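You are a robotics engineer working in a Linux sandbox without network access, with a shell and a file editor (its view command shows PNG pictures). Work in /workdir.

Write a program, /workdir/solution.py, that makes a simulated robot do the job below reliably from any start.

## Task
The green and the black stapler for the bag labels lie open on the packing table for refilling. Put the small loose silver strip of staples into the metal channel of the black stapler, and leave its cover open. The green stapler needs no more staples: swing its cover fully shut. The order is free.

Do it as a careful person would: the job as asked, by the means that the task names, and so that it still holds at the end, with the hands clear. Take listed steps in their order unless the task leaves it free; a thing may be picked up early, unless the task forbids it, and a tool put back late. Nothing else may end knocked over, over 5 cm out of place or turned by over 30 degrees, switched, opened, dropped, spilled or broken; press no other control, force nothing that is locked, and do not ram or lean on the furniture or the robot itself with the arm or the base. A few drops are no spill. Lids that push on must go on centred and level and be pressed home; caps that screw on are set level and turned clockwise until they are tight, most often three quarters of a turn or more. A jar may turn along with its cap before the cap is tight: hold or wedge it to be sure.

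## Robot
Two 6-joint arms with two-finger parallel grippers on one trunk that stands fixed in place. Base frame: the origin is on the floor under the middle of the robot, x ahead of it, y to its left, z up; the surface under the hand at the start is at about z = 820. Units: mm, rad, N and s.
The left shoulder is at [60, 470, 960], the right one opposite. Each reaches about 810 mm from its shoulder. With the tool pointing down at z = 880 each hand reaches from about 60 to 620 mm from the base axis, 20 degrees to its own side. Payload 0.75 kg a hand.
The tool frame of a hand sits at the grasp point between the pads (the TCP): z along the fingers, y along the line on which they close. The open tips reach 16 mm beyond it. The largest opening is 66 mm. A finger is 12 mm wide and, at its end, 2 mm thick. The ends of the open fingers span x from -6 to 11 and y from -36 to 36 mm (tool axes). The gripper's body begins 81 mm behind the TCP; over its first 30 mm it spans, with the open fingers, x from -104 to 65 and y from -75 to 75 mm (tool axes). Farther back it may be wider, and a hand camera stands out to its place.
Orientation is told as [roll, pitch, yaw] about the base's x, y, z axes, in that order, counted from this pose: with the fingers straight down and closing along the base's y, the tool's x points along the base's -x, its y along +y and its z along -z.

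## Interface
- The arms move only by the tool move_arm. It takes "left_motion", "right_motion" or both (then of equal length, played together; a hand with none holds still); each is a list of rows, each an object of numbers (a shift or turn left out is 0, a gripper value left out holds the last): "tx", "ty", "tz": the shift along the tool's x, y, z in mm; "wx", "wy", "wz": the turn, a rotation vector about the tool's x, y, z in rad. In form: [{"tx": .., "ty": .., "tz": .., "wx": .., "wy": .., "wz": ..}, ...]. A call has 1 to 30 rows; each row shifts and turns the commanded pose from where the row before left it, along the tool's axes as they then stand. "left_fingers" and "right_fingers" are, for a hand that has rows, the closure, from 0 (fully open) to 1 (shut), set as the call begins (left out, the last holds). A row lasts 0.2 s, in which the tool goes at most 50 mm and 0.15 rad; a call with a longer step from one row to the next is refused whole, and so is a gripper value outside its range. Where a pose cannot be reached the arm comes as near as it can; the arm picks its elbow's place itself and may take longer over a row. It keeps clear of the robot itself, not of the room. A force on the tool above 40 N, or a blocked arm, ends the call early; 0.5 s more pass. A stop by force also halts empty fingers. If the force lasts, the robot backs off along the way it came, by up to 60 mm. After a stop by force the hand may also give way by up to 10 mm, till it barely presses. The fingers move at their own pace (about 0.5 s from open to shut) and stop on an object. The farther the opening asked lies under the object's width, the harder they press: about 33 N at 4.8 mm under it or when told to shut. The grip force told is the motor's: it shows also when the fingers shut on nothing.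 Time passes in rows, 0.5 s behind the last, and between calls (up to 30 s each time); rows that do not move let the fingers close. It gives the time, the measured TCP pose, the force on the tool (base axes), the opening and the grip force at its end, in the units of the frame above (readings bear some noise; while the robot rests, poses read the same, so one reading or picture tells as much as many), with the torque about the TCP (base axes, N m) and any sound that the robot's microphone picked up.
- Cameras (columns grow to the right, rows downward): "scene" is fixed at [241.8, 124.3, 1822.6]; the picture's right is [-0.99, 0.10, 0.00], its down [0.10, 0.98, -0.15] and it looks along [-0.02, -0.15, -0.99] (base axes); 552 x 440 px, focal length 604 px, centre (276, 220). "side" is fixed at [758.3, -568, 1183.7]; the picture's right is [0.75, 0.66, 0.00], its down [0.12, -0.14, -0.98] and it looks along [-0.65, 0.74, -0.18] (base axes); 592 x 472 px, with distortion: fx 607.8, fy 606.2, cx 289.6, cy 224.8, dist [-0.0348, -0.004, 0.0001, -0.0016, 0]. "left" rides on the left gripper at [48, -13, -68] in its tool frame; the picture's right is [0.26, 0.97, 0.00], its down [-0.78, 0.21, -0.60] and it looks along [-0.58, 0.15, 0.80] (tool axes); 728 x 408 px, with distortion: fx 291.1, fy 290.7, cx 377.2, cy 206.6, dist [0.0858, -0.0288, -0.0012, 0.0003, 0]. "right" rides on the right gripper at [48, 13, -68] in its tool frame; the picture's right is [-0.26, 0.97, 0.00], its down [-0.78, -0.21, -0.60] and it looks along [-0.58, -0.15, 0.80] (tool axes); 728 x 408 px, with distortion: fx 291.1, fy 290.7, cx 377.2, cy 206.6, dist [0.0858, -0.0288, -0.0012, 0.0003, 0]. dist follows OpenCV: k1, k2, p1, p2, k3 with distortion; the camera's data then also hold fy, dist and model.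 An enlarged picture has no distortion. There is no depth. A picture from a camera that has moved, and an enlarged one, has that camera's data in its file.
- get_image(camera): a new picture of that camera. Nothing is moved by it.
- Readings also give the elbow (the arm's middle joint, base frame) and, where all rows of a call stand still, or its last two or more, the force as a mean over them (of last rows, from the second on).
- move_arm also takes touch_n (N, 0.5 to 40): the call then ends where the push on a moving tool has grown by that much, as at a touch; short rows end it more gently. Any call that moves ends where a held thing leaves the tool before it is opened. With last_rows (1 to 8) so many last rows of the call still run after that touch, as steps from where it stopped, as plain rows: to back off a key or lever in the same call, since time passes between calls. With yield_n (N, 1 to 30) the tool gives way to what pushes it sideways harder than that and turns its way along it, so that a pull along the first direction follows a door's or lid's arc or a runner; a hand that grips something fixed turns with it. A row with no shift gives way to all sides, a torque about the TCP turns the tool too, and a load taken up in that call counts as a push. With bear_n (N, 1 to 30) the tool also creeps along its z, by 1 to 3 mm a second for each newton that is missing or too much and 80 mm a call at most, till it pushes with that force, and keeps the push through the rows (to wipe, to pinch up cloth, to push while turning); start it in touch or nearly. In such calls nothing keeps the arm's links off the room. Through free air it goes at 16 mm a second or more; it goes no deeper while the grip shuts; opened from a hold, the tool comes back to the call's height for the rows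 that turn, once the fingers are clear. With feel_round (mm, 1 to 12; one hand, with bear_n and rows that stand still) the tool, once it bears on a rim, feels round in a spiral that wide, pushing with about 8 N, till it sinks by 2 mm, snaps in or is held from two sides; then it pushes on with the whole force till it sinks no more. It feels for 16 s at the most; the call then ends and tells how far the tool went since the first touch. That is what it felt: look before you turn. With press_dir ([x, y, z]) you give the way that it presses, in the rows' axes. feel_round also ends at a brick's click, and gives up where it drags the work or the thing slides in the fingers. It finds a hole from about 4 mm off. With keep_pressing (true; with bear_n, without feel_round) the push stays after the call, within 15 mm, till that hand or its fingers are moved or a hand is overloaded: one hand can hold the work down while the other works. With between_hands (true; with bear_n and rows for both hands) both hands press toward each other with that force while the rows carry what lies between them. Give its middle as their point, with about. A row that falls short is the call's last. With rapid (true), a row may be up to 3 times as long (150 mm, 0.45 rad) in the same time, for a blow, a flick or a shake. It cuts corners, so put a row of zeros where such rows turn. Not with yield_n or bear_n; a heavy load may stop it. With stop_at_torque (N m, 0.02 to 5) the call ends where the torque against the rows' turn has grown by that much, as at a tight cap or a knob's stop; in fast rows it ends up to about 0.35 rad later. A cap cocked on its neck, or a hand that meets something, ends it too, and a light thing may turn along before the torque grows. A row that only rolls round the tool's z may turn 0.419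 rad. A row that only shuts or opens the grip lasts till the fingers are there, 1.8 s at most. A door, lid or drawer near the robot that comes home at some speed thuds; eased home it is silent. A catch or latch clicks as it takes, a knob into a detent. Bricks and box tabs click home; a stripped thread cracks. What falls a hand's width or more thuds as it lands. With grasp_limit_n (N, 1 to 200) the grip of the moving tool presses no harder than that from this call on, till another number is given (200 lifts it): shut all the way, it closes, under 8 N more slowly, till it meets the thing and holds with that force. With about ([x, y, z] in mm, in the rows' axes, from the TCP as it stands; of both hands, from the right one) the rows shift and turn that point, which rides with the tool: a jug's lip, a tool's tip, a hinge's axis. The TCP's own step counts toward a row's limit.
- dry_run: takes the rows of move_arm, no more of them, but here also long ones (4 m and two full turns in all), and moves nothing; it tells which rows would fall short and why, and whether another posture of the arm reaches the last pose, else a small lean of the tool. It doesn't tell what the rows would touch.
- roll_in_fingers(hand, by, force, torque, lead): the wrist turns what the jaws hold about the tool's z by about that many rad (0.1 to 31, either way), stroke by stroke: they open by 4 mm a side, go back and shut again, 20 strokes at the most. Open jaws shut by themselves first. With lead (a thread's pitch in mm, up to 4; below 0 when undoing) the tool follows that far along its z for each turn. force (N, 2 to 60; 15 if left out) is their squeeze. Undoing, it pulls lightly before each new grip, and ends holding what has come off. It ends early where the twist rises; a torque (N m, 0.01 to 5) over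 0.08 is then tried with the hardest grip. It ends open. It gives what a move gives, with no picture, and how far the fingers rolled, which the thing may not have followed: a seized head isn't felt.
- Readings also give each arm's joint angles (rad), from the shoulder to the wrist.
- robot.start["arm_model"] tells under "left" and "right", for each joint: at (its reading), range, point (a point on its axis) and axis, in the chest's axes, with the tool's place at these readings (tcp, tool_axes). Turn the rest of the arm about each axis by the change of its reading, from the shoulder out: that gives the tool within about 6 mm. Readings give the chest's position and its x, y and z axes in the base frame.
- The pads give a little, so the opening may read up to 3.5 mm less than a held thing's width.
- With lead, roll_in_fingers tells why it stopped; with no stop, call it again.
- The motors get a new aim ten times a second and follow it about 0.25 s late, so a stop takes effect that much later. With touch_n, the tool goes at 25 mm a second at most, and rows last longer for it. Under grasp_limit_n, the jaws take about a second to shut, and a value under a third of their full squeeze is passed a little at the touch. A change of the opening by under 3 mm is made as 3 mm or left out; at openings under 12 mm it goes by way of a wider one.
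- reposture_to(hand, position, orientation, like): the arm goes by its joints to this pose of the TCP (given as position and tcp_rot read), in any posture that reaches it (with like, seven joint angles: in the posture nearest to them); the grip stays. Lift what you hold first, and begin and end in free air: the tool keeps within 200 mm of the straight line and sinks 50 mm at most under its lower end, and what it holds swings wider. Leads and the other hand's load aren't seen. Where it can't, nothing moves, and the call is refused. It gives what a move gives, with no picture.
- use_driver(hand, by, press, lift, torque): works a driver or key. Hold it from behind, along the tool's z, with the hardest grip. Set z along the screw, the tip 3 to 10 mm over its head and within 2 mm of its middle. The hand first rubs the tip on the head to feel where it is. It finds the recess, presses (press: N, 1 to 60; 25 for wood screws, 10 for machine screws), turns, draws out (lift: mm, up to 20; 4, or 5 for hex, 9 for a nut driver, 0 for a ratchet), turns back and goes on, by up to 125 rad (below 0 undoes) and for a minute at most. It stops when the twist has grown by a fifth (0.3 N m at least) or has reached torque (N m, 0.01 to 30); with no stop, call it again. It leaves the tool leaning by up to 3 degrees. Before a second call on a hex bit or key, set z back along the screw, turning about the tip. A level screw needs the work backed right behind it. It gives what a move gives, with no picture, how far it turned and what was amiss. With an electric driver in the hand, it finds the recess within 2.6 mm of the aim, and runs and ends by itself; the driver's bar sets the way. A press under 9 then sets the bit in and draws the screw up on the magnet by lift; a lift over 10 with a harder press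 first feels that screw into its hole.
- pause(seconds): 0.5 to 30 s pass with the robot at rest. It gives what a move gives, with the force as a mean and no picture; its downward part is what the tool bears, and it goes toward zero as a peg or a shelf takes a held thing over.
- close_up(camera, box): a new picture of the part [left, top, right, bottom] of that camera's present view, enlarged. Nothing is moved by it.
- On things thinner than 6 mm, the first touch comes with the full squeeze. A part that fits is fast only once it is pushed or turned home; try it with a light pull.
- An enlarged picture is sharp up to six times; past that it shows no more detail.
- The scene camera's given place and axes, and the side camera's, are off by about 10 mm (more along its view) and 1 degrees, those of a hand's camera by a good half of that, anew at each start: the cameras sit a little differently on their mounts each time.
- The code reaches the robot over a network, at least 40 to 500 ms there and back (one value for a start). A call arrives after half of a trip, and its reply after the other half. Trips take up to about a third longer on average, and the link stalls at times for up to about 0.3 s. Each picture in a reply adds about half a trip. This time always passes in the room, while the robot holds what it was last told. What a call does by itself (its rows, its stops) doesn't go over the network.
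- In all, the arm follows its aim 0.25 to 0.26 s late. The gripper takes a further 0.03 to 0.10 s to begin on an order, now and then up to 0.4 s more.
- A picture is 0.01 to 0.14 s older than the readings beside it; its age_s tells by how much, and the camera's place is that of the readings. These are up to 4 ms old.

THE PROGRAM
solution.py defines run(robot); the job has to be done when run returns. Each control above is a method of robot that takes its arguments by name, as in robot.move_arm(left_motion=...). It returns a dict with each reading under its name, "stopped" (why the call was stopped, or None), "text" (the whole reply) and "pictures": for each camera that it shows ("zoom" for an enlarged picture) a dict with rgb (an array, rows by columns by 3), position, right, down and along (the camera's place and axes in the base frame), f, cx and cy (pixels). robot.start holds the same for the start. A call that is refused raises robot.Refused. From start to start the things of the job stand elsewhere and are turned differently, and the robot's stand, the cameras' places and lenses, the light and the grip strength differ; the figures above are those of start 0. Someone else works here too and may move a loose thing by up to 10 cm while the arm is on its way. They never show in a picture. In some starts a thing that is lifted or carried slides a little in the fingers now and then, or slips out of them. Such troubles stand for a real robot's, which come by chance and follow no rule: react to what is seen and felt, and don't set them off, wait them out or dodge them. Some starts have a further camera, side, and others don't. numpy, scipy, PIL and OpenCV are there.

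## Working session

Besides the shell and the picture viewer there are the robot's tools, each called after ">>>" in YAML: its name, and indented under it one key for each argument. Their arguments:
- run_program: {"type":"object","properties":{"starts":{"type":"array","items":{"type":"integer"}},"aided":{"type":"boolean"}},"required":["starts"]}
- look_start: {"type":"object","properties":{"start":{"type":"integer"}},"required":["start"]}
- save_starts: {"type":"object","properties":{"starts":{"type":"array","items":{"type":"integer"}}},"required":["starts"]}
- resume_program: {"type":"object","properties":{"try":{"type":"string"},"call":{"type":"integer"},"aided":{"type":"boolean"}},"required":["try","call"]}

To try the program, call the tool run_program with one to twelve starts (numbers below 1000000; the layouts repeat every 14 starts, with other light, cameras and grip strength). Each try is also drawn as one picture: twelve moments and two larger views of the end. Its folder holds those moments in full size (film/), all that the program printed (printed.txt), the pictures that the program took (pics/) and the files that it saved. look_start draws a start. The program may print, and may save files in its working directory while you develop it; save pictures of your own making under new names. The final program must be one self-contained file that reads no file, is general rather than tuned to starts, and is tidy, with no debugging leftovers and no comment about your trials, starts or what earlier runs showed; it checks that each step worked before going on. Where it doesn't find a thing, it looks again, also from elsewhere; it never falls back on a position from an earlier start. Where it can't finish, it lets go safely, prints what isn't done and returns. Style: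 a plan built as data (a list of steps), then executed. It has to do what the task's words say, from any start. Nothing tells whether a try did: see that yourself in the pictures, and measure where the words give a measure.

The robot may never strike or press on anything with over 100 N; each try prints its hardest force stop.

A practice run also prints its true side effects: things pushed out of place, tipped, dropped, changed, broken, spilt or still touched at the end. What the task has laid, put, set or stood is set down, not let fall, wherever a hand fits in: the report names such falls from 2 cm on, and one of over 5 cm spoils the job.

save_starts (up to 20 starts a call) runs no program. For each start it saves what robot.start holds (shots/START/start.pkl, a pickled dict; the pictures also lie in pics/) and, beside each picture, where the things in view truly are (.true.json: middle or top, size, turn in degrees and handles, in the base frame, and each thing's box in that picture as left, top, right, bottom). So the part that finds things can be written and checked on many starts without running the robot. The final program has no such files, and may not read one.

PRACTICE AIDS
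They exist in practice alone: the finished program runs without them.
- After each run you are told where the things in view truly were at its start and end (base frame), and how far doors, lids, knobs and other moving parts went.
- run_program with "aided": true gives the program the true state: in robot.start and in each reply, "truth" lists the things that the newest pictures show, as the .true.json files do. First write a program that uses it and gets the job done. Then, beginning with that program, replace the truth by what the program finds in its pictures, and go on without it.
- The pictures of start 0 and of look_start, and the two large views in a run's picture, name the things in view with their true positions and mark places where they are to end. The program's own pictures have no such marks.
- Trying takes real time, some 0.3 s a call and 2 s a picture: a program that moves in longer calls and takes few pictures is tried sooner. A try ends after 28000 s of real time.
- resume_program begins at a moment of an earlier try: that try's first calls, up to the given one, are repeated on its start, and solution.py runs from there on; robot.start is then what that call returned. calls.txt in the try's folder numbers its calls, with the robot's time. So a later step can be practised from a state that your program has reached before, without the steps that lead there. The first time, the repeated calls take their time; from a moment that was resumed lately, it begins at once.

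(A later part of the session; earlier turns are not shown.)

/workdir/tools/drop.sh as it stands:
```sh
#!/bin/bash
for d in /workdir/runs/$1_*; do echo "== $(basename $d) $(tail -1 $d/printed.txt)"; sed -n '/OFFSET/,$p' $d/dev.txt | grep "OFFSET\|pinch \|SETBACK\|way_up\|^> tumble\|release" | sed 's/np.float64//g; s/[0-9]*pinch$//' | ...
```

>>> run_program:
  starts: [0,1,2,3,9,10]

```text
start 0: the program ran to its end; ended at 491 s after 307 calls; force stops 0; side effects: none; picture: runs/036_start0/film.png
truly, at the start (base frame, mm): staple strip middle [419.0, 202.0, 822.0], turned 165.0 degrees; black stapler staple channel top [382.0, 28.0, 848.0], turned -45.0 degrees; green stapler cover middle [300.0, -120.0, 865.0], turned to 125.0 degrees (shut 4.0, open 125.0); black stapler cover middle [295.0, 115.0, 872.0], turned to 125.0 degrees (shut 4.0, open 125.0); black stapler magazine middle [372.0, 38.0, 845.0], turned to 14.0 degrees (shut 14.0, open 0.0); black stapler middle [369.0, 41.0, 835.0], turned -45.0 degrees; green stapler magazine middle [365.0, -185.0, 843.0], turned to 14.0 degrees (shut 14.0, open 0.0); green stapler middle [362.0, -182.0, 835.0], turned -45.0 degrees; paper label middle [482.0, 48.0, 820.0], its own corners [[470.0, 16.0, 820.0], [500.0, 19.0, 820.0], [494.0, 80.0, 820.0], [464.0, 77.0, 820.0]], 100% lying open; sweet bun middle [514.0, 131.0, 839.0]; sweet bun middle [513.0, 188.0, 838.0]; sweet bun middle [571.0, 129.0, 839.0]; open film bag middle [571.0, 157.0, 835.0]; sweet bun middle [571.0, 187.0, 839.0]; paper label middle [493.0, 305.0, 821.0], its own corners [[492.0, 339.0, 821.0], [465.0, 325.0, 821.0], [494.0, 270.0, 820.0], [521.0, 285.0, 820.0]], 100% lying open; paper label middle [532.0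, 262.0, 821.0], its own corners [[498.0, 258.0, 821.0], [514.0, 233.0, 820.0], [566.0, 266.0, 820.0], [550.0, 291.0, 821.0]], 100% lying open
truly, at the end (base frame, mm): staple strip middle [323.0, 347.0, 825.0], turned 64.0 degrees; black stapler staple channel top [384.0, 36.0, 848.0], turned -45.0 degrees; green stapler cover middle [300.0, -120.0, 865.0], turned to 125.0 degrees (shut 4.0, open 125.0); paper label middle [482.0, 322.0, 820.0], its own corners [[475.0, 356.0, 821.0], [451.0, 337.0, 820.0], [489.0, 288.0, 820.0], [513.0, 307.0, 820.0]], 100% lying open; paper label middle [490.0, 350.0, 820.0], its own corners [[457.0, 341.0, 820.0], [476.0, 318.0, 820.0], [523.0, 358.0, 820.0], [504.0, 381.0, 821.0]], 100% lying open; paper label middle [486.0, 368.0, 820.0], its own corners [[452.0, 365.0, 820.0], [467.0, 339.0, 820.0], [520.0, 370.0, 820.0], [505.0, 396.0, 820.0]], 100% lying open; paper label middle [493.0, 305.0, 821.0], its own corners [[492.0, 339.0, 821.0], [465.0, 325.0, 821.0], [494.0, 270.0, 820.0], [521.0, 285.0, 820.0]], 100% lying open; paper label middle [498.0, 326.0, 821.0], its own corners [[502.0, 292.0, 821.0], [527.0, 308.0, 821.0], [494.0, 360.0, 821.0], [469.0, 344.0, 821.0]], 100% lying open; paper label middle [508.0, 296.0, 821.0], its own corners [[475.0, 285.0, 821.0], [496.0, 264.0, 820.0], [541.0, 307.0, 820.0], [520.0, 328.0, 821.0]], 100% lying open; paper label middle [518.0, 332.0, 820.0], its own corners [[518.0, 297.0, 820.0], [545.0, 311.0, 820.0], [518.0, 366.0, 821.0], [491.0, 353.0, 821.0]], 100% lying open; paper label middle [526.0, 278.0, 821.0], its own corners [[493.0, 269.0, 821.0], [512.0, 246.0, 820.0], [559.0, 286.0, 820.0], [540.0, 309.0, 821.0]], 100% lying open; black stapler cover middle [298.0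, 122.0, 872.0], turned to 125.0 degrees (shut 4.0, open 125.0); paper label middle [532.0, 262.0, 821.0], its own corners [[498.0, 258.0, 821.0], [514.0, 233.0, 820.0], [566.0, 266.0, 820.0], [550.0, 291.0, 821.0]], 100% lying open; sweet bun middle [513.0, 188.0, 838.0]; sweet bun middle [514.0, 131.0, 839.0]; sweet bun middle [571.0, 187.0, 839.0]
truly, parts that move: green stapler cover turns from 4 (shut) to 125 (open) degrees: 125 at the start, 125 to 125 on the way, 125 at the end; black stapler cover turns from 4 (shut) to 125 (open) degrees: 125 at the start, 125 to 125 on the way, 125 at the end; black stapler magazine turns from 14 (shut) to 0 (open) degrees: 14 at the start, 14 to 14 on the way, 14 at the end; green stapler magazine turns from 14 (shut) to 0 (open) degrees: 14 at the start, 14 to 14 on the way, 14 at the end
misplace: let go on purpose
right_strip: the left arm can't reach there
right_strip: the left arm can't reach there
right_strip: the left arm can't reach there
right_strip: the left arm can't reach there
False

start 1: the program ran to its end; ended at 384 s after 279 calls; force stops 0; side effects: none; picture: runs/036_start1/film.png
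truly, at the start (base frame, mm): staple strip middle [232.0, 210.0, 822.0], turned -56.0 degrees; black stapler staple channel top [382.0, -72.0, 848.0], turned -45.0 degrees; green stapler cover middle [300.0, -220.0, 865.0], turned to 125.0 degrees (shut 4.0, open 125.0); green stapler magazine middle [365.0, -285.0, 843.0], turned to 14.0 degrees (shut 14.0, open 0.0); green stapler middle [362.0, -282.0, 835.0], turned -45.0 degrees; black stapler magazine middle [372.0, -62.0, 845.0], turned to 14.0 degrees (shut 14.0, open 0.0); sweet bun middle [497.0, 619.0, 839.0]; black stapler middle [369.0, -59.0, 835.0], turned -45.0 degrees; sweet bun middle [553.0, 500.0, 839.0]; black stapler cover middle [295.0, 15.0, 872.0], turned to 125.0 degrees (shut 4.0, open 125.0); sweet bun middle [560.0, 442.0, 839.0]; sweet bun middle [496.0, 677.0, 839.0]; sweet bun middle [554.0, 620.0, 839.0]; paper label middle [486.0, 268.0, 820.0], its own corners [[452.0, 265.0, 820.0], [467.0, 240.0, 820.0], [520.0, 271.0, 820.0], [505.0, 296.0, 820.0]], 100% lying open; labelled bun bag middle [588.0, -422.0, 856.0], turned -120.0 degrees; paper label middle [482.0, -52.0, 820.0], its own corners [[470.0, -84.0, 820.0], [500.0, -81.0, 820.0], [494.0, -20.0, 820.0], [464.0, -23.0, 820.0]], 100% lying open
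truly, at the end (base frame, mm): staple strip middle [369.0, -55.0, 845.0], turned -43.0 degrees; black stapler staple channel top [384.0, -69.0, 848.0], turned -44.0 degrees; green stapler cover middle [300.0, -220.0, 865.0], turned to 125.0 degrees (shut 4.0, open 125.0); black stapler magazine middle [374.0, -59.0, 845.0], turned to 14.0 degrees (shut 14.0, open 0.0); black stapler middle [371.0, -57.0, 835.0], turned -44.0 degrees; black stapler cover middle [296.0, 16.0, 872.0], turned to 125.0 degrees (shut 4.0, open 125.0); paper label middle [482.0, -52.0, 820.0], its own corners [[470.0, -84.0, 820.0], [500.0, -81.0, 820.0], [494.0, -20.0, 820.0], [464.0, -23.0, 820.0]], 100% lying open; sweet bun middle [514.0, 31.0, 839.0]; staple drawer middle [412.0, -20.0, 725.0], slid to 0.0 (shut 0.0, open 300.0); sweet bun middle [513.0, 88.0, 838.0]; sweet bun middle [571.0, 29.0, 839.0]; green stapler middle [362.0, -282.0, 835.0], turned -45.0 degrees; green stapler magazine middle [365.0, -285.0, 843.0], turned to 14.0 degrees (shut 14.0, open 0.0); open film bag middle [571.0, 58.0, 835.0]; sweet bun middle [571.0, 87.0, 839.0]; paper label middle [532.0, 162.0, 821.0], its own corners [[498.0, 158.0, 821.0], [514.0, 133.0, 820.0], [566.0, 166.0, 820.0], [550.0, 191.0, 821.0]], 100% lying open
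truly, parts that move: green stapler cover turns from 4 (shut) to 125 (open) degrees: 125 at the start, 125 to 125 on the way, 125 at the end; green stapler magazine turns from 14 (shut) to 0 (open) degrees: 14 at the start, 14 to 14 on the way, 14 at the end; black stapler magazine turns from 14 (shut) to 0 (open) degrees: 14 at the start, 12.4 to 14 on the way, 14 at the end; black stapler cover turns from 4 (shut) to 125 (open) degrees: 125 at the start, 125 to 125 on the way, 125 at the end; label drawer slides from 0 (shut) to 300 (open) mm: 0 at the start, 0 to 0 on the way, 0 at the end; staple drawer slides from 0 (shut) to 300 (open) mm: 0 at the start, 0 to 0 on the way, 0 at the end
misplace: let go on purpose
True

start 2: the program ran to its end; ended at 508 s after 406 calls; force stops 0; side effects: none; picture: runs/036_start2/film.png
truly, at the start (base frame, mm): staple strip middle [319.0, 237.0, 822.0], turned -21.0 degrees; black stapler staple channel top [382.0, 28.0, 848.0], turned -45.0 degrees; green stapler cover middle [300.0, -120.0, 865.0], turned to 125.0 degrees (shut 4.0, open 125.0); black stapler cover middle [295.0, 115.0, 872.0], turned to 125.0 degrees (shut 4.0, open 125.0); green stapler magazine middle [365.0, -185.0, 843.0], turned to 14.0 degrees (shut 14.0, open 0.0); black stapler magazine middle [372.0, 38.0, 845.0], turned to 14.0 degrees (shut 14.0, open 0.0); green stapler middle [362.0, -182.0, 835.0], turned -45.0 degrees; black stapler middle [369.0, 41.0, 835.0], turned -45.0 degrees; paper label middle [482.0, 48.0, 820.0], its own corners [[470.0, 16.0, 820.0], [500.0, 19.0, 820.0], [494.0, 80.0, 820.0], [464.0, 77.0, 820.0]], 100% lying open; sweet bun middle [514.0, 131.0, 839.0]; sweet bun middle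 [513.0, 188.0, 838.0]; sweet bun middle [571.0, 129.0, 839.0]; open film bag middle [571.0, 158.0, 835.0]; sweet bun middle [571.0, 187.0, 839.0]; staple drawer middle [412.0, 80.0, 725.0], slid to 0.0 (shut 0.0, open 300.0); labelled bun bag middle [588.0, -322.0, 856.0], turned -120.0 degrees
truly, at the end (base frame, mm): staple strip middle [377.0, 35.0, 849.0], turned -43.0 degrees; black stapler staple channel top [382.0, 30.0, 848.0], turned -45.0 degrees; green stapler cover middle [300.0, -120.0, 865.0], turned to 125.0 degrees (shut 4.0, open 125.0); black stapler magazine middle [372.0, 40.0, 845.0], turned to 14.0 degrees (shut 14.0, open 0.0); black stapler middle [370.0, 43.0, 835.0], turned -45.0 degrees; black stapler cover middle [296.0, 117.0, 872.0], turned to 125.0 degrees (shut 4.0, open 125.0); paper label middle [482.0, 48.0, 820.0], its own corners [[470.0, 16.0, 820.0], [500.0, 19.0, 820.0], [494.0, 80.0, 820.0], [464.0, 77.0, 820.0]], 100% lying open; staple drawer middle [412.0, 80.0, 725.0], slid to 0.0 (shut 0.0, open 300.0); sweet bun middle [514.0, 131.0, 839.0]; sweet bun middle [513.0, 188.0, 838.0]; green stapler middle [362.0, -182.0, 835.0], turned -45.0 degrees; sweet bun middle [571.0, 129.0, 839.0]; green stapler magazine middle [365.0, -185.0, 843.0], turned to 14.0 degrees (shut 14.0, open 0.0); open film bag middle [571.0, 158.0, 835.0]; sweet bun middle [571.0, 187.0, 839.0]; paper label middle [532.0, 262.0, 821.0], its own corners [[498.0, 258.0, 821.0], [514.0, 233.0, 820.0], [566.0, 266.0, 820.0], [550.0, 291.0, 821.0]], 100% lying open
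truly, parts that move: green stapler cover turns from 4 (shut) to 125 (open) degrees: 125 at the start, 125 to 125 on the way, 125 at the end; black stapler cover turns from 4 (shut) to 125 (open) degrees: 125 at the start, 125 to 125 on the way, 125 at the end; green stapler magazine turns from 14 (shut) to 0 (open) degrees: 14 at the start, 14 to 14 on the way, 14 at the end; black stapler magazine turns from 14 (shut) to 0 (open) degrees: 14 at the start, 14 to 14 on the way, 14 at the end; staple drawer slides from 0 (shut) to 300 (open) mm: 0 at the start, 0 to 0 on the way, 0 at the end; label drawer slides from 0 (shut) to 300 (open) mm: 0 at the start, 0 to 0 on the way, 0 at the end
misplace: let go on purpose
clear_channel: the left arm was stopped in row 18 (left hand): the held thing left the tool
right_strip: the strip of staples isn't where it was
right_strip: the left arm was stopped in row 2 (left hand): the held thing left the tool
True

start 3: the program ran to its end; ended at 376 s after 294 calls; force stops 0; side effects: none; picture: runs/036_start3/film.png
truly, at the start (base frame, mm): staple strip middle [446.0, 44.0, 822.0], turned 143.0 degrees; black stapler staple channel top [432.0, -22.0, 848.0], turned -45.0 degrees; green stapler cover middle [350.0, -170.0, 865.0], turned to 125.0 degrees (shut 4.0, open 125.0); green stapler magazine middle [415.0, -235.0, 843.0], turned to 14.0 degrees (shut 14.0, open 0.0); green stapler middle [412.0, -232.0, 835.0], turned -45.0 degrees; sweet bun middle [610.0, 492.0, 839.0]; sweet bun middle [603.0, 550.0, 839.0]; paper label middle [536.0, 318.0, 820.0], its own corners [[502.0, 315.0, 820.0], [517.0, 289.0, 820.0], [570.0, 320.0, 820.0], [555.0, 346.0, 820.0]], 100% lying open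; paper label middle [540.0, 300.0, 820.0], its own corners [[507.0, 291.0, 820.0], [526.0, 268.0, 820.0], [573.0, 308.0, 820.0], [554.0, 331.0, 821.0]], 100% lying open; sweet bun middle [547.0, 669.0, 839.0]; paper label middle [532.0, 272.0, 820.0], its own corners [[525.0, 306.0, 821.0], [501.0, 287.0, 820.0], [539.0, 238.0, 820.0], [563.0, 257.0, 820.0]], 100% lying open; paper label middle [548.0, 276.0, 821.0], its own corners [[552.0, 242.0, 821.0], [577.0, 258.0, 821.0], [544.0, 310.0, 821.0], [519.0, 294.0, 821.0]], 100% lying open; sweet bun middle [666.0, 497.0, 839.0]; open film bag middle [664.0, 527.0, 835.0]; paper label middle [568.0, 282.0, 820.0], its own corners [[568.0, 247.0, 820.0], [595.0, 261.0, 820.0], [568.0, 316.0, 821.0], [541.0, 303.0, 821.0]], 100% lying open; sweet bun middle [659.0, 555.0, 838.0]
truly, at the end (base frame, mm): staple strip middle [422.0, -10.0, 847.0], turned 133.0 degrees; black stapler staple channel top [433.0, -21.0, 848.0], turned -46.0 degrees; green stapler cover middle [350.0, -170.0, 865.0], turned to 125.0 degrees (shut 4.0, open 125.0); black stapler magazine middle [424.0, -11.0, 845.0], turned to 14.0 degrees (shut 14.0, open 0.0); black stapler middle [421.0, -9.0, 835.0], turned -46.0 degrees; black stapler cover middle [348.0, 67.0, 872.0], turned to 125.0 degrees (shut 4.0, open 125.0); paper label middle [532.0, -2.0, 820.0], its own corners [[520.0, -35.0, 820.0], [550.0, -31.0, 820.0], [544.0, 30.0, 820.0], [514.0, 27.0, 820.0]], 100% lying open; sweet bun middle [564.0, 81.0, 839.0]; staple drawer middle [462.0, 30.0, 725.0], slid to 0.0 (shut 0.0, open 300.0); sweet bun middle [563.0, 138.0, 838.0]; sweet bun middle [621.0, 79.0, 839.0]; green stapler middle [412.0, -232.0, 835.0], turned -45.0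 degrees; green stapler magazine middle [415.0, -235.0, 843.0], turned to 14.0 degrees (shut 14.0, open 0.0); open film bag middle [621.0, 107.0, 835.0]; sweet bun middle [621.0, 137.0, 839.0]; paper label middle [582.0, 212.0, 821.0], its own corners [[548.0, 208.0, 821.0], [564.0, 183.0, 820.0], [616.0, 216.0, 820.0], [600.0, 241.0, 821.0]], 100% lying open
truly, parts that move: green stapler cover turns from 4 (shut) to 125 (open) degrees: 125 at the start, 125 to 125 on the way, 125 at the end; green stapler magazine turns from 14 (shut) to 0 (open) degrees: 14 at the start, 14 to 14 on the way, 14 at the end; black stapler magazine turns from 14 (shut) to 0 (open) degrees: 14 at the start, 14 to 14 on the way, 14 at the end; label drawer slides from 0 (shut) to 300 (open) mm: 0 at the start, 0 to 0 on the way, 0 at the end; black stapler cover turns from 4 (shut) to 125 (open) degrees: 125 at the start, 125 to 125 on the way, 125 at the end; staple drawer slides from 0 (shut) to 300 (open) mm: 0 at the start, 0 to 0 on the way, 0 at the end
misplace: let go on purpose
True

start 9: the program ran to its end; ended at 343 s after 187 calls; force stops 0; side effects: staple strip on the floor; picture: runs/036_start9/film.png
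truly, at the start (base frame, mm): staple strip middle [262.0, 242.0, 822.0], turned 146.0 degrees; black stapler staple channel top [382.0, -22.0, 848.0], turned -45.0 degrees; green stapler cover middle [300.0, -170.0, 865.0], turned to 125.0 degrees (shut 4.0, open 125.0); black stapler cover middle [295.0, 65.0, 872.0], turned to 125.0 degrees (shut 4.0, open 125.0); black stapler magazine middle [372.0, -12.0, 845.0], turned to 14.0 degrees (shut 14.0, open 0.0); green stapler magazine middle [365.0, -235.0, 843.0], turned to 14.0 degrees (shut 14.0, open 0.0); black stapler middle [369.0, -9.0, 835.0], turned -45.0 degrees; green stapler middle [362.0, -232.0, 835.0], turned -45.0 degrees; sweet bun middle [514.0, 81.0, 839.0]; paper label middle [482.0, -2.0, 820.0], its own corners [[470.0, -34.0, 820.0], [500.0, -31.0, 820.0], [494.0, 30.0, 820.0], [464.0, 27.0, 820.0]], 100% lying open; sweet bun middle [513.0, 138.0, 838.0]; sweet bun middle [571.0, 79.0, 839.0]; open film bag middle [571.0, 107.0, 835.0]; sweet bun middle [571.0, 137.0, 839.0]; paper label middle [493.0, 255.0, 821.0], its own corners [[492.0, 289.0, 821.0], [465.0, 275.0, 821.0], [494.0, 220.0, 820.0], [521.0, 235.0, 820.0]], 100% lying open; labelled bun bag middle [588.0, -372.0, 856.0], turned -120.0 degrees
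truly, at the end (base frame, mm): staple strip middle [13.0, 375.0, 5.0], turned -168.0 degrees; black stapler staple channel top [378.0, -28.0, 848.0], turned -49.0 degrees; green stapler cover middle [300.0, -170.0, 865.0], turned to 125.0 degrees (shut 4.0, open 125.0); sweet bun middle [513.0, 138.0, 838.0]; sweet bun middle [514.0, 81.0, 839.0]; sweet bun middle [571.0, 137.0, 839.0]; open film bag middle [571.0, 107.0, 835.0]; sweet bun middle [571.0, 79.0, 839.0]; paper label middle [532.0, 212.0, 821.0], its own corners [[498.0, 208.0, 821.0], [514.0, 183.0, 820.0], [566.0, 216.0, 820.0], [550.0, 241.0, 821.0]], 100% lying open; paper label middle [526.0, 228.0, 821.0], its own corners [[493.0, 219.0, 821.0], [512.0, 196.0, 820.0], [559.0, 236.0, 820.0], [540.0, 259.0, 821.0]], 100% lying open; paper label middle [482.0, -2.0, 820.0], its own corners [[470.0, -34.0, 820.0], [500.0, -31.0, 820.0], [494.0, 30.0, 820.0], [464.0, 27.0, 820.0]], 100% lying open; black stapler cover middle [298.0, 65.0, 872.0], turned to 125.0 degrees (shut 4.0, open 125.0); paper label middle [508.0, 246.0, 821.0], its own corners [[475.0, 235.0, 821.0], [496.0, 214.0, 820.0], [541.0, 257.0, 820.0], [520.0, 278.0, 821.0]], 100% lying open; paper label middle [493.0, 255.0, 821.0], its own corners [[492.0, 289.0, 821.0], [465.0, 275.0, 821.0], [494.0, 220.0, 820.0], [521.0, 235.0, 820.0]], 100% lying open; black stapler magazine middle [369.0, -18.0, 845.0], turned to 14.0 degrees (shut 14.0, open 0.0); paper label middle [482.0, 272.0, 820.0], its own corners [[475.0, 306.0, 821.0], [451.0, 287.0, 820.0], [489.0, 238.0, 820.0], [513.0, 257.0, 820.0]], 100% lying open
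truly, parts that move: green stapler cover turns from 4 (shut) to 125 (open) degrees: 125 at the start, 125 to 125 on the way, 125 at the end; black stapler cover turns from 4 (shut) to 125 (open) degrees: 125 at the start, 125 to 125 on the way, 125 at the end; black stapler magazine turns from 14 (shut) to 0 (open) degrees: 14 at the start, 13.6 to 14 on the way, 14 at the end; green stapler magazine turns from 14 (shut) to 0 (open) degrees: 14 at the start, 14 to 14 on the way, 14 at the end; staple drawer slides from 0 (shut) to 300 (open) mm: 0 at the start, 0 to 0 on the way, 0 at the end
carry_strip: the black stapler isn't where it was
carry_strip: the black stapler isn't where it was
survey: the left arm can't reach there
survey: the black stapler isn't to be found within reach
survey: the black stapler isn't to be found within reach
survey: the black stapler isn't to be found within reach
survey: the black stapler isn't to be found within reach
False

start 10: the program ran to its end; ended at 384 s after 258 calls; force stops 0; side effects: none; picture: runs/036_start10/film.png
truly, at the start (base frame, mm): staple strip middle [415.0, 228.0, 822.0], turned -100.0 degrees; black stapler staple channel top [432.0, -72.0, 848.0], turned -45.0 degrees; green stapler cover middle [350.0, -220.0, 865.0], turned to 125.0 degrees (shut 4.0, open 125.0); green stapler magazine middle [415.0, -285.0, 843.0], turned to 14.0 degrees (shut 14.0, open 0.0); green stapler middle [412.0, -282.0, 835.0], turned -45.0 degrees; sweet bun middle [603.0, 500.0, 839.0]; sweet bun middle [547.0, 619.0, 839.0]; sweet bun middle [610.0, 442.0, 839.0]; black stapler magazine middle [422.0, -62.0, 845.0], turned to 14.0 degrees (shut 14.0, open 0.0); black stapler middle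 [419.0, -59.0, 835.0], turned -45.0 degrees; black stapler cover middle [345.0, 15.0, 872.0], turned to 125.0 degrees (shut 4.0, open 125.0); sweet bun middle [547.0, 676.0, 839.0]; sweet bun middle [604.0, 620.0, 839.0]; sweet bun middle [659.0, 505.0, 838.0]; paper label middle [536.0, 268.0, 820.0], its own corners [[502.0, 265.0, 820.0], [517.0, 239.0, 820.0], [570.0, 270.0, 820.0], [555.0, 296.0, 820.0]], 100% lying open; open film bag middle [664.0, 477.0, 835.0]
truly, at the end (base frame, mm): staple strip middle [310.0, 237.0, 822.0], turned 149.0 degrees; black stapler staple channel top [425.0, -82.0, 848.0], turned -51.0 degrees; green stapler cover middle [350.0, -220.0, 865.0], turned to 125.0 degrees (shut 4.0, open 125.0); black stapler cover middle [348.0, 13.0, 872.0], turned to 125.0 degrees (shut 4.0, open 125.0); black stapler magazine middle [417.0, -71.0, 845.0], turned to 14.0 degrees (shut 14.0, open 0.0); black stapler middle [414.0, -69.0, 835.0], turned -51.0 degrees; sweet bun middle [564.0, 31.0, 839.0]; sweet bun middle [563.0, 88.0, 838.0]; paper label middle [532.0, -52.0, 820.0], its own corners [[520.0, -85.0, 820.0], [550.0, -81.0, 820.0], [544.0, -20.0, 820.0], [514.0, -23.0, 820.0]], 100% lying open; staple drawer middle [462.0, -20.0, 725.0], slid to 0.0 (shut 0.0, open 300.0); paper label middle [543.0, 205.0, 821.0], its own corners [[542.0, 239.0, 821.0], [515.0, 225.0, 821.0], [544.0, 170.0, 820.0], [571.0, 185.0, 820.0]], 100% lying open; paper label middle [532.0, 222.0, 820.0], its own corners [[525.0, 256.0, 821.0], [501.0, 237.0, 820.0], [539.0, 188.0, 820.0], [563.0, 207.0, 820.0]], 100% lying open; paper label middle [558.0, 196.0, 821.0], its own corners [[525.0, 185.0, 821.0], [546.0, 164.0, 820.0], [591.0, 207.0, 820.0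], [570.0, 228.0, 821.0]], 100% lying open; paper label middle [582.0, 162.0, 821.0], its own corners [[548.0, 158.0, 821.0], [564.0, 133.0, 820.0], [616.0, 166.0, 820.0], [600.0, 191.0, 821.0]], 100% lying open; paper label middle [576.0, 178.0, 821.0], its own corners [[543.0, 169.0, 821.0], [562.0, 146.0, 820.0], [609.0, 186.0, 820.0], [590.0, 209.0, 821.0]], 100% lying open; paper label middle [548.0, 226.0, 821.0], its own corners [[552.0, 192.0, 821.0], [577.0, 208.0, 821.0], [544.0, 260.0, 821.0], [519.0, 244.0, 821.0]], 100% lying open
truly, parts that move: green stapler cover turns from 4 (shut) to 125 (open) degrees: 125 at the start, 125 to 125 on the way, 125 at the end; green stapler magazine turns from 14 (shut) to 0 (open) degrees: 14 at the start, 14 to 14 on the way, 14 at the end; black stapler magazine turns from 14 (shut) to 0 (open) degrees: 14 at the start, 13.9 to 14 on the way, 14 at the end; black stapler cover turns from 4 (shut) to 125 (open) degrees: 125 at the start, 125 to 125 on the way, 125 at the end; staple drawer slides from 0 (shut) to 300 (open) mm: 0 at the start, 0 to 0 on the way, 0 at the end
misplace: let go on purpose
clear_channel: the left arm was stopped in row 12 (left hand): the held thing left the tool
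right_strip: the strip of staples isn't where it was
carry_strip: the black stapler isn't where it was
survey: the black stapler isn't where it was
False
```

```bash
cd /workdir && tools/drop.sh 036
```

```text
== 036_start0 False
OFFSET 3.2; pinch 13.2 [ 3.6 0. -0.9] ; pinch 0.0 [ 3. -0. -1.5] ; pinch 13.2 [ 1.5 0.6 -1.2] ; pinch 3.9 [ 1. -0.3 -2.4] ; pinch 13.2 [ 2.1 -1.3 -1. ] ; pinch 3.9 [ 2.2 1.6 -2.6] ; pinch 3.9 [ 2.9 -0.7 -2.1] ; way_up w 
[(0.56), (1.0)];> tumble_strip 207.4 8.8;SETBACK tumble_strip the left arm can't reach there; way_up w [(0.55), (1.0)];> tumble_strip 284.1 8.8;SETBACK tumble_strip the left arm can't reach there; way_up w [(0.54), (1.0)
];> tumble_strip 363.1 8.8;SETBACK tumble_strip the left arm can't reach there; way_up w [(0.55), (1.0)];> tumble_strip 442.2 8.8;SETBACK tumble_strip the left arm can't reach there;
== 036_start1 True
OFFSET -4.3; pinch 0.0 [-0.4 0.8 -0.3] ; pinch 4.1 [-0.3 -0.2 -0.8] ; way_up w [(0.55), (1.0)];> tumble_strip 154.9 6.2; way_up u [(1.0), (0.62)];> tumble_strip 213.3 6.2; way_up w [(0.57), (0.77)];> tumble_strip 270.9 6
.2; way_up s [(1.0), (0.69)]; release [-1.45, 0.01, -0.51] [ 0.2 0.2 -0.5] [-1.95, 0.65, -0.72];
== 036_start10 False
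OFFSET 4.0; pinch 3.9 [ 3.3 -0.1 -1. ] ;SETBACK set_down the left arm was stopped in row 12 (left hand): the held thing left the t;SETBACK clear_channel the left arm was stopped in row 12 (left hand): the held thing left
 ; way_up w [(0.57), (1.0)]; way_up w [(0.55), (0.97)]; way_up w [(0.56), (1.0)];> tumble_strip 259.6 6.3; way_up s [(1.0), (0.61)];SETBACK carry_strip the black stapler isn't where it was;SETBACK survey the black staple
r isn't where it was;
== 036_start2 True
OFFSET 4.7; pinch 13.2 [4.1 0.5 0.2] ; pinch 0.0 [ 1.8 0.4 -1.4] ; pinch 13.2 [3. 0.4 0.1] ; pinch 4.0 [ 1.2 0.6 -1.4] ;SETBACK set_down the left arm was stopped in row 18 (left hand): the held thing left the t;SETBACK c
lear_channel the left arm was stopped in row 18 (left hand): the held thing left ; way_up w [(0.59), (1.0)]; way_up w [(0.56), (1.0)];> tumble_strip 193.7 8.2;SETBACK tumble_strip the strip of staples isn't where it was;
 way_up w [(0.56), (1.0)]; way_up w [(0.54), (1.0)];> tumble_strip 269.3 8.2; way_up u [(1.0), (0.61)];> tumble_strip 325.6 8.2;SETBACK tumble_strip the left arm was stopped in row 2 (left hand): the held thing left th; 
way_up w [(0.54), (1.0)]; way_up w [(0.56), (1.0)];> tumble_strip 419.9 8.2; way_up s [(1.0), (0.67)]; release [1.13, 0.01, -0.99] [-0.3 0.4 0.4] [1.78, -0.12, -0.94];
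== 036_start3 True
OFFSET 5.2; pinch 0.0 [-0.3 0.2 -0.1] ; pinch 3.9 [ 0.1 -1.3 -0.6] ; way_up w [(0.68), (1.0)];> tumble_strip 158.7 6.0; way_up u [(1.0), (0.59)];> tumble_strip 213.1 6.0; way_up w [(0.43), (1.0)];> tumble_strip 267.3 6.0
; way_up s [(1.0), (0.63)]; release [2.65, -0.12, -0.59] [-0.5 0.3 0.2] [3.49, -0.87, 1.06];
== 036_start9 False
```

```bash
cd /workdir && ls && wc -l src/*.py && cat tools/drop.sh tools/sum.sh tools/build.sh tools/dev.sh
```

```text
old
pics
runs
shots
solution.py
src
start0
tools
view
  286 src/a_motion.py
  172 src/b_view.py
  195 src/c_things.py
  196 src/d_hand.py
  112 src/dev.py
  470 src/e_job.py
   56 src/f_plan.py
   51 src/t_data.py
   27 src/t_drop.py
    2 src/t_gonly.py
   32 src/t_green.py
   23 src/t_id.py
   11 src/t_job.py
   35 src/t_pick.py
    8 src/t_shape.py
   14 src/t_swing.py
   32 src/t_tumble.py
 1722 total
#!/bin/bash
for d in /workdir/runs/$1_*; do echo "== $(basename $d) $(tail -1 $d/printed.txt)"; sed -n '/OFFSET/,$p' $d/dev.txt | grep "OFFSET\|pinch \|SETBACK\|way_up\|^> tumble\|release" | sed 's/np.float64//g; s/[0-9]*pinch$//' | cut -c1-90 | tr -s ' ' | tr '\n' ';' | fold -w 220; echo; done
#!/bin/bash
# short account of dev logs: sum.sh RUN
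for d in /workdir/runs/$1_*; do echo "== $(basename $d)"; grep -h "SETBACK\|STOP\|unsettled\|release\|FAIL\|way_up [uw]\|    !\|calibrate False" $d/dev.txt | grep -v "heard: click" | cut -c1-120; grep -h "  end " $d/dev.txt | tail -2 | tr -d '\n'; echo; grep -h "g ok\|likeness\|strayed" $d/dev.txt | awk '/likeness/{l=$2; next} /strayed/{printf "[like %s strayed %s] ", l, $2; next} {if($3<0.75) printf "%s ", $3}'; echo; done
#!/bin/bash
cd /workdir; cat "$@" > solution.py; python3 -m py_compile solution.py && rm -rf __pycache__
#!/bin/bash
cd /workdir; tools/build.sh src/a_motion.py src/b_view.py src/c_things.py src/d_hand.py src/e_job.py src/f_plan.py src/dev.py "$@"
```

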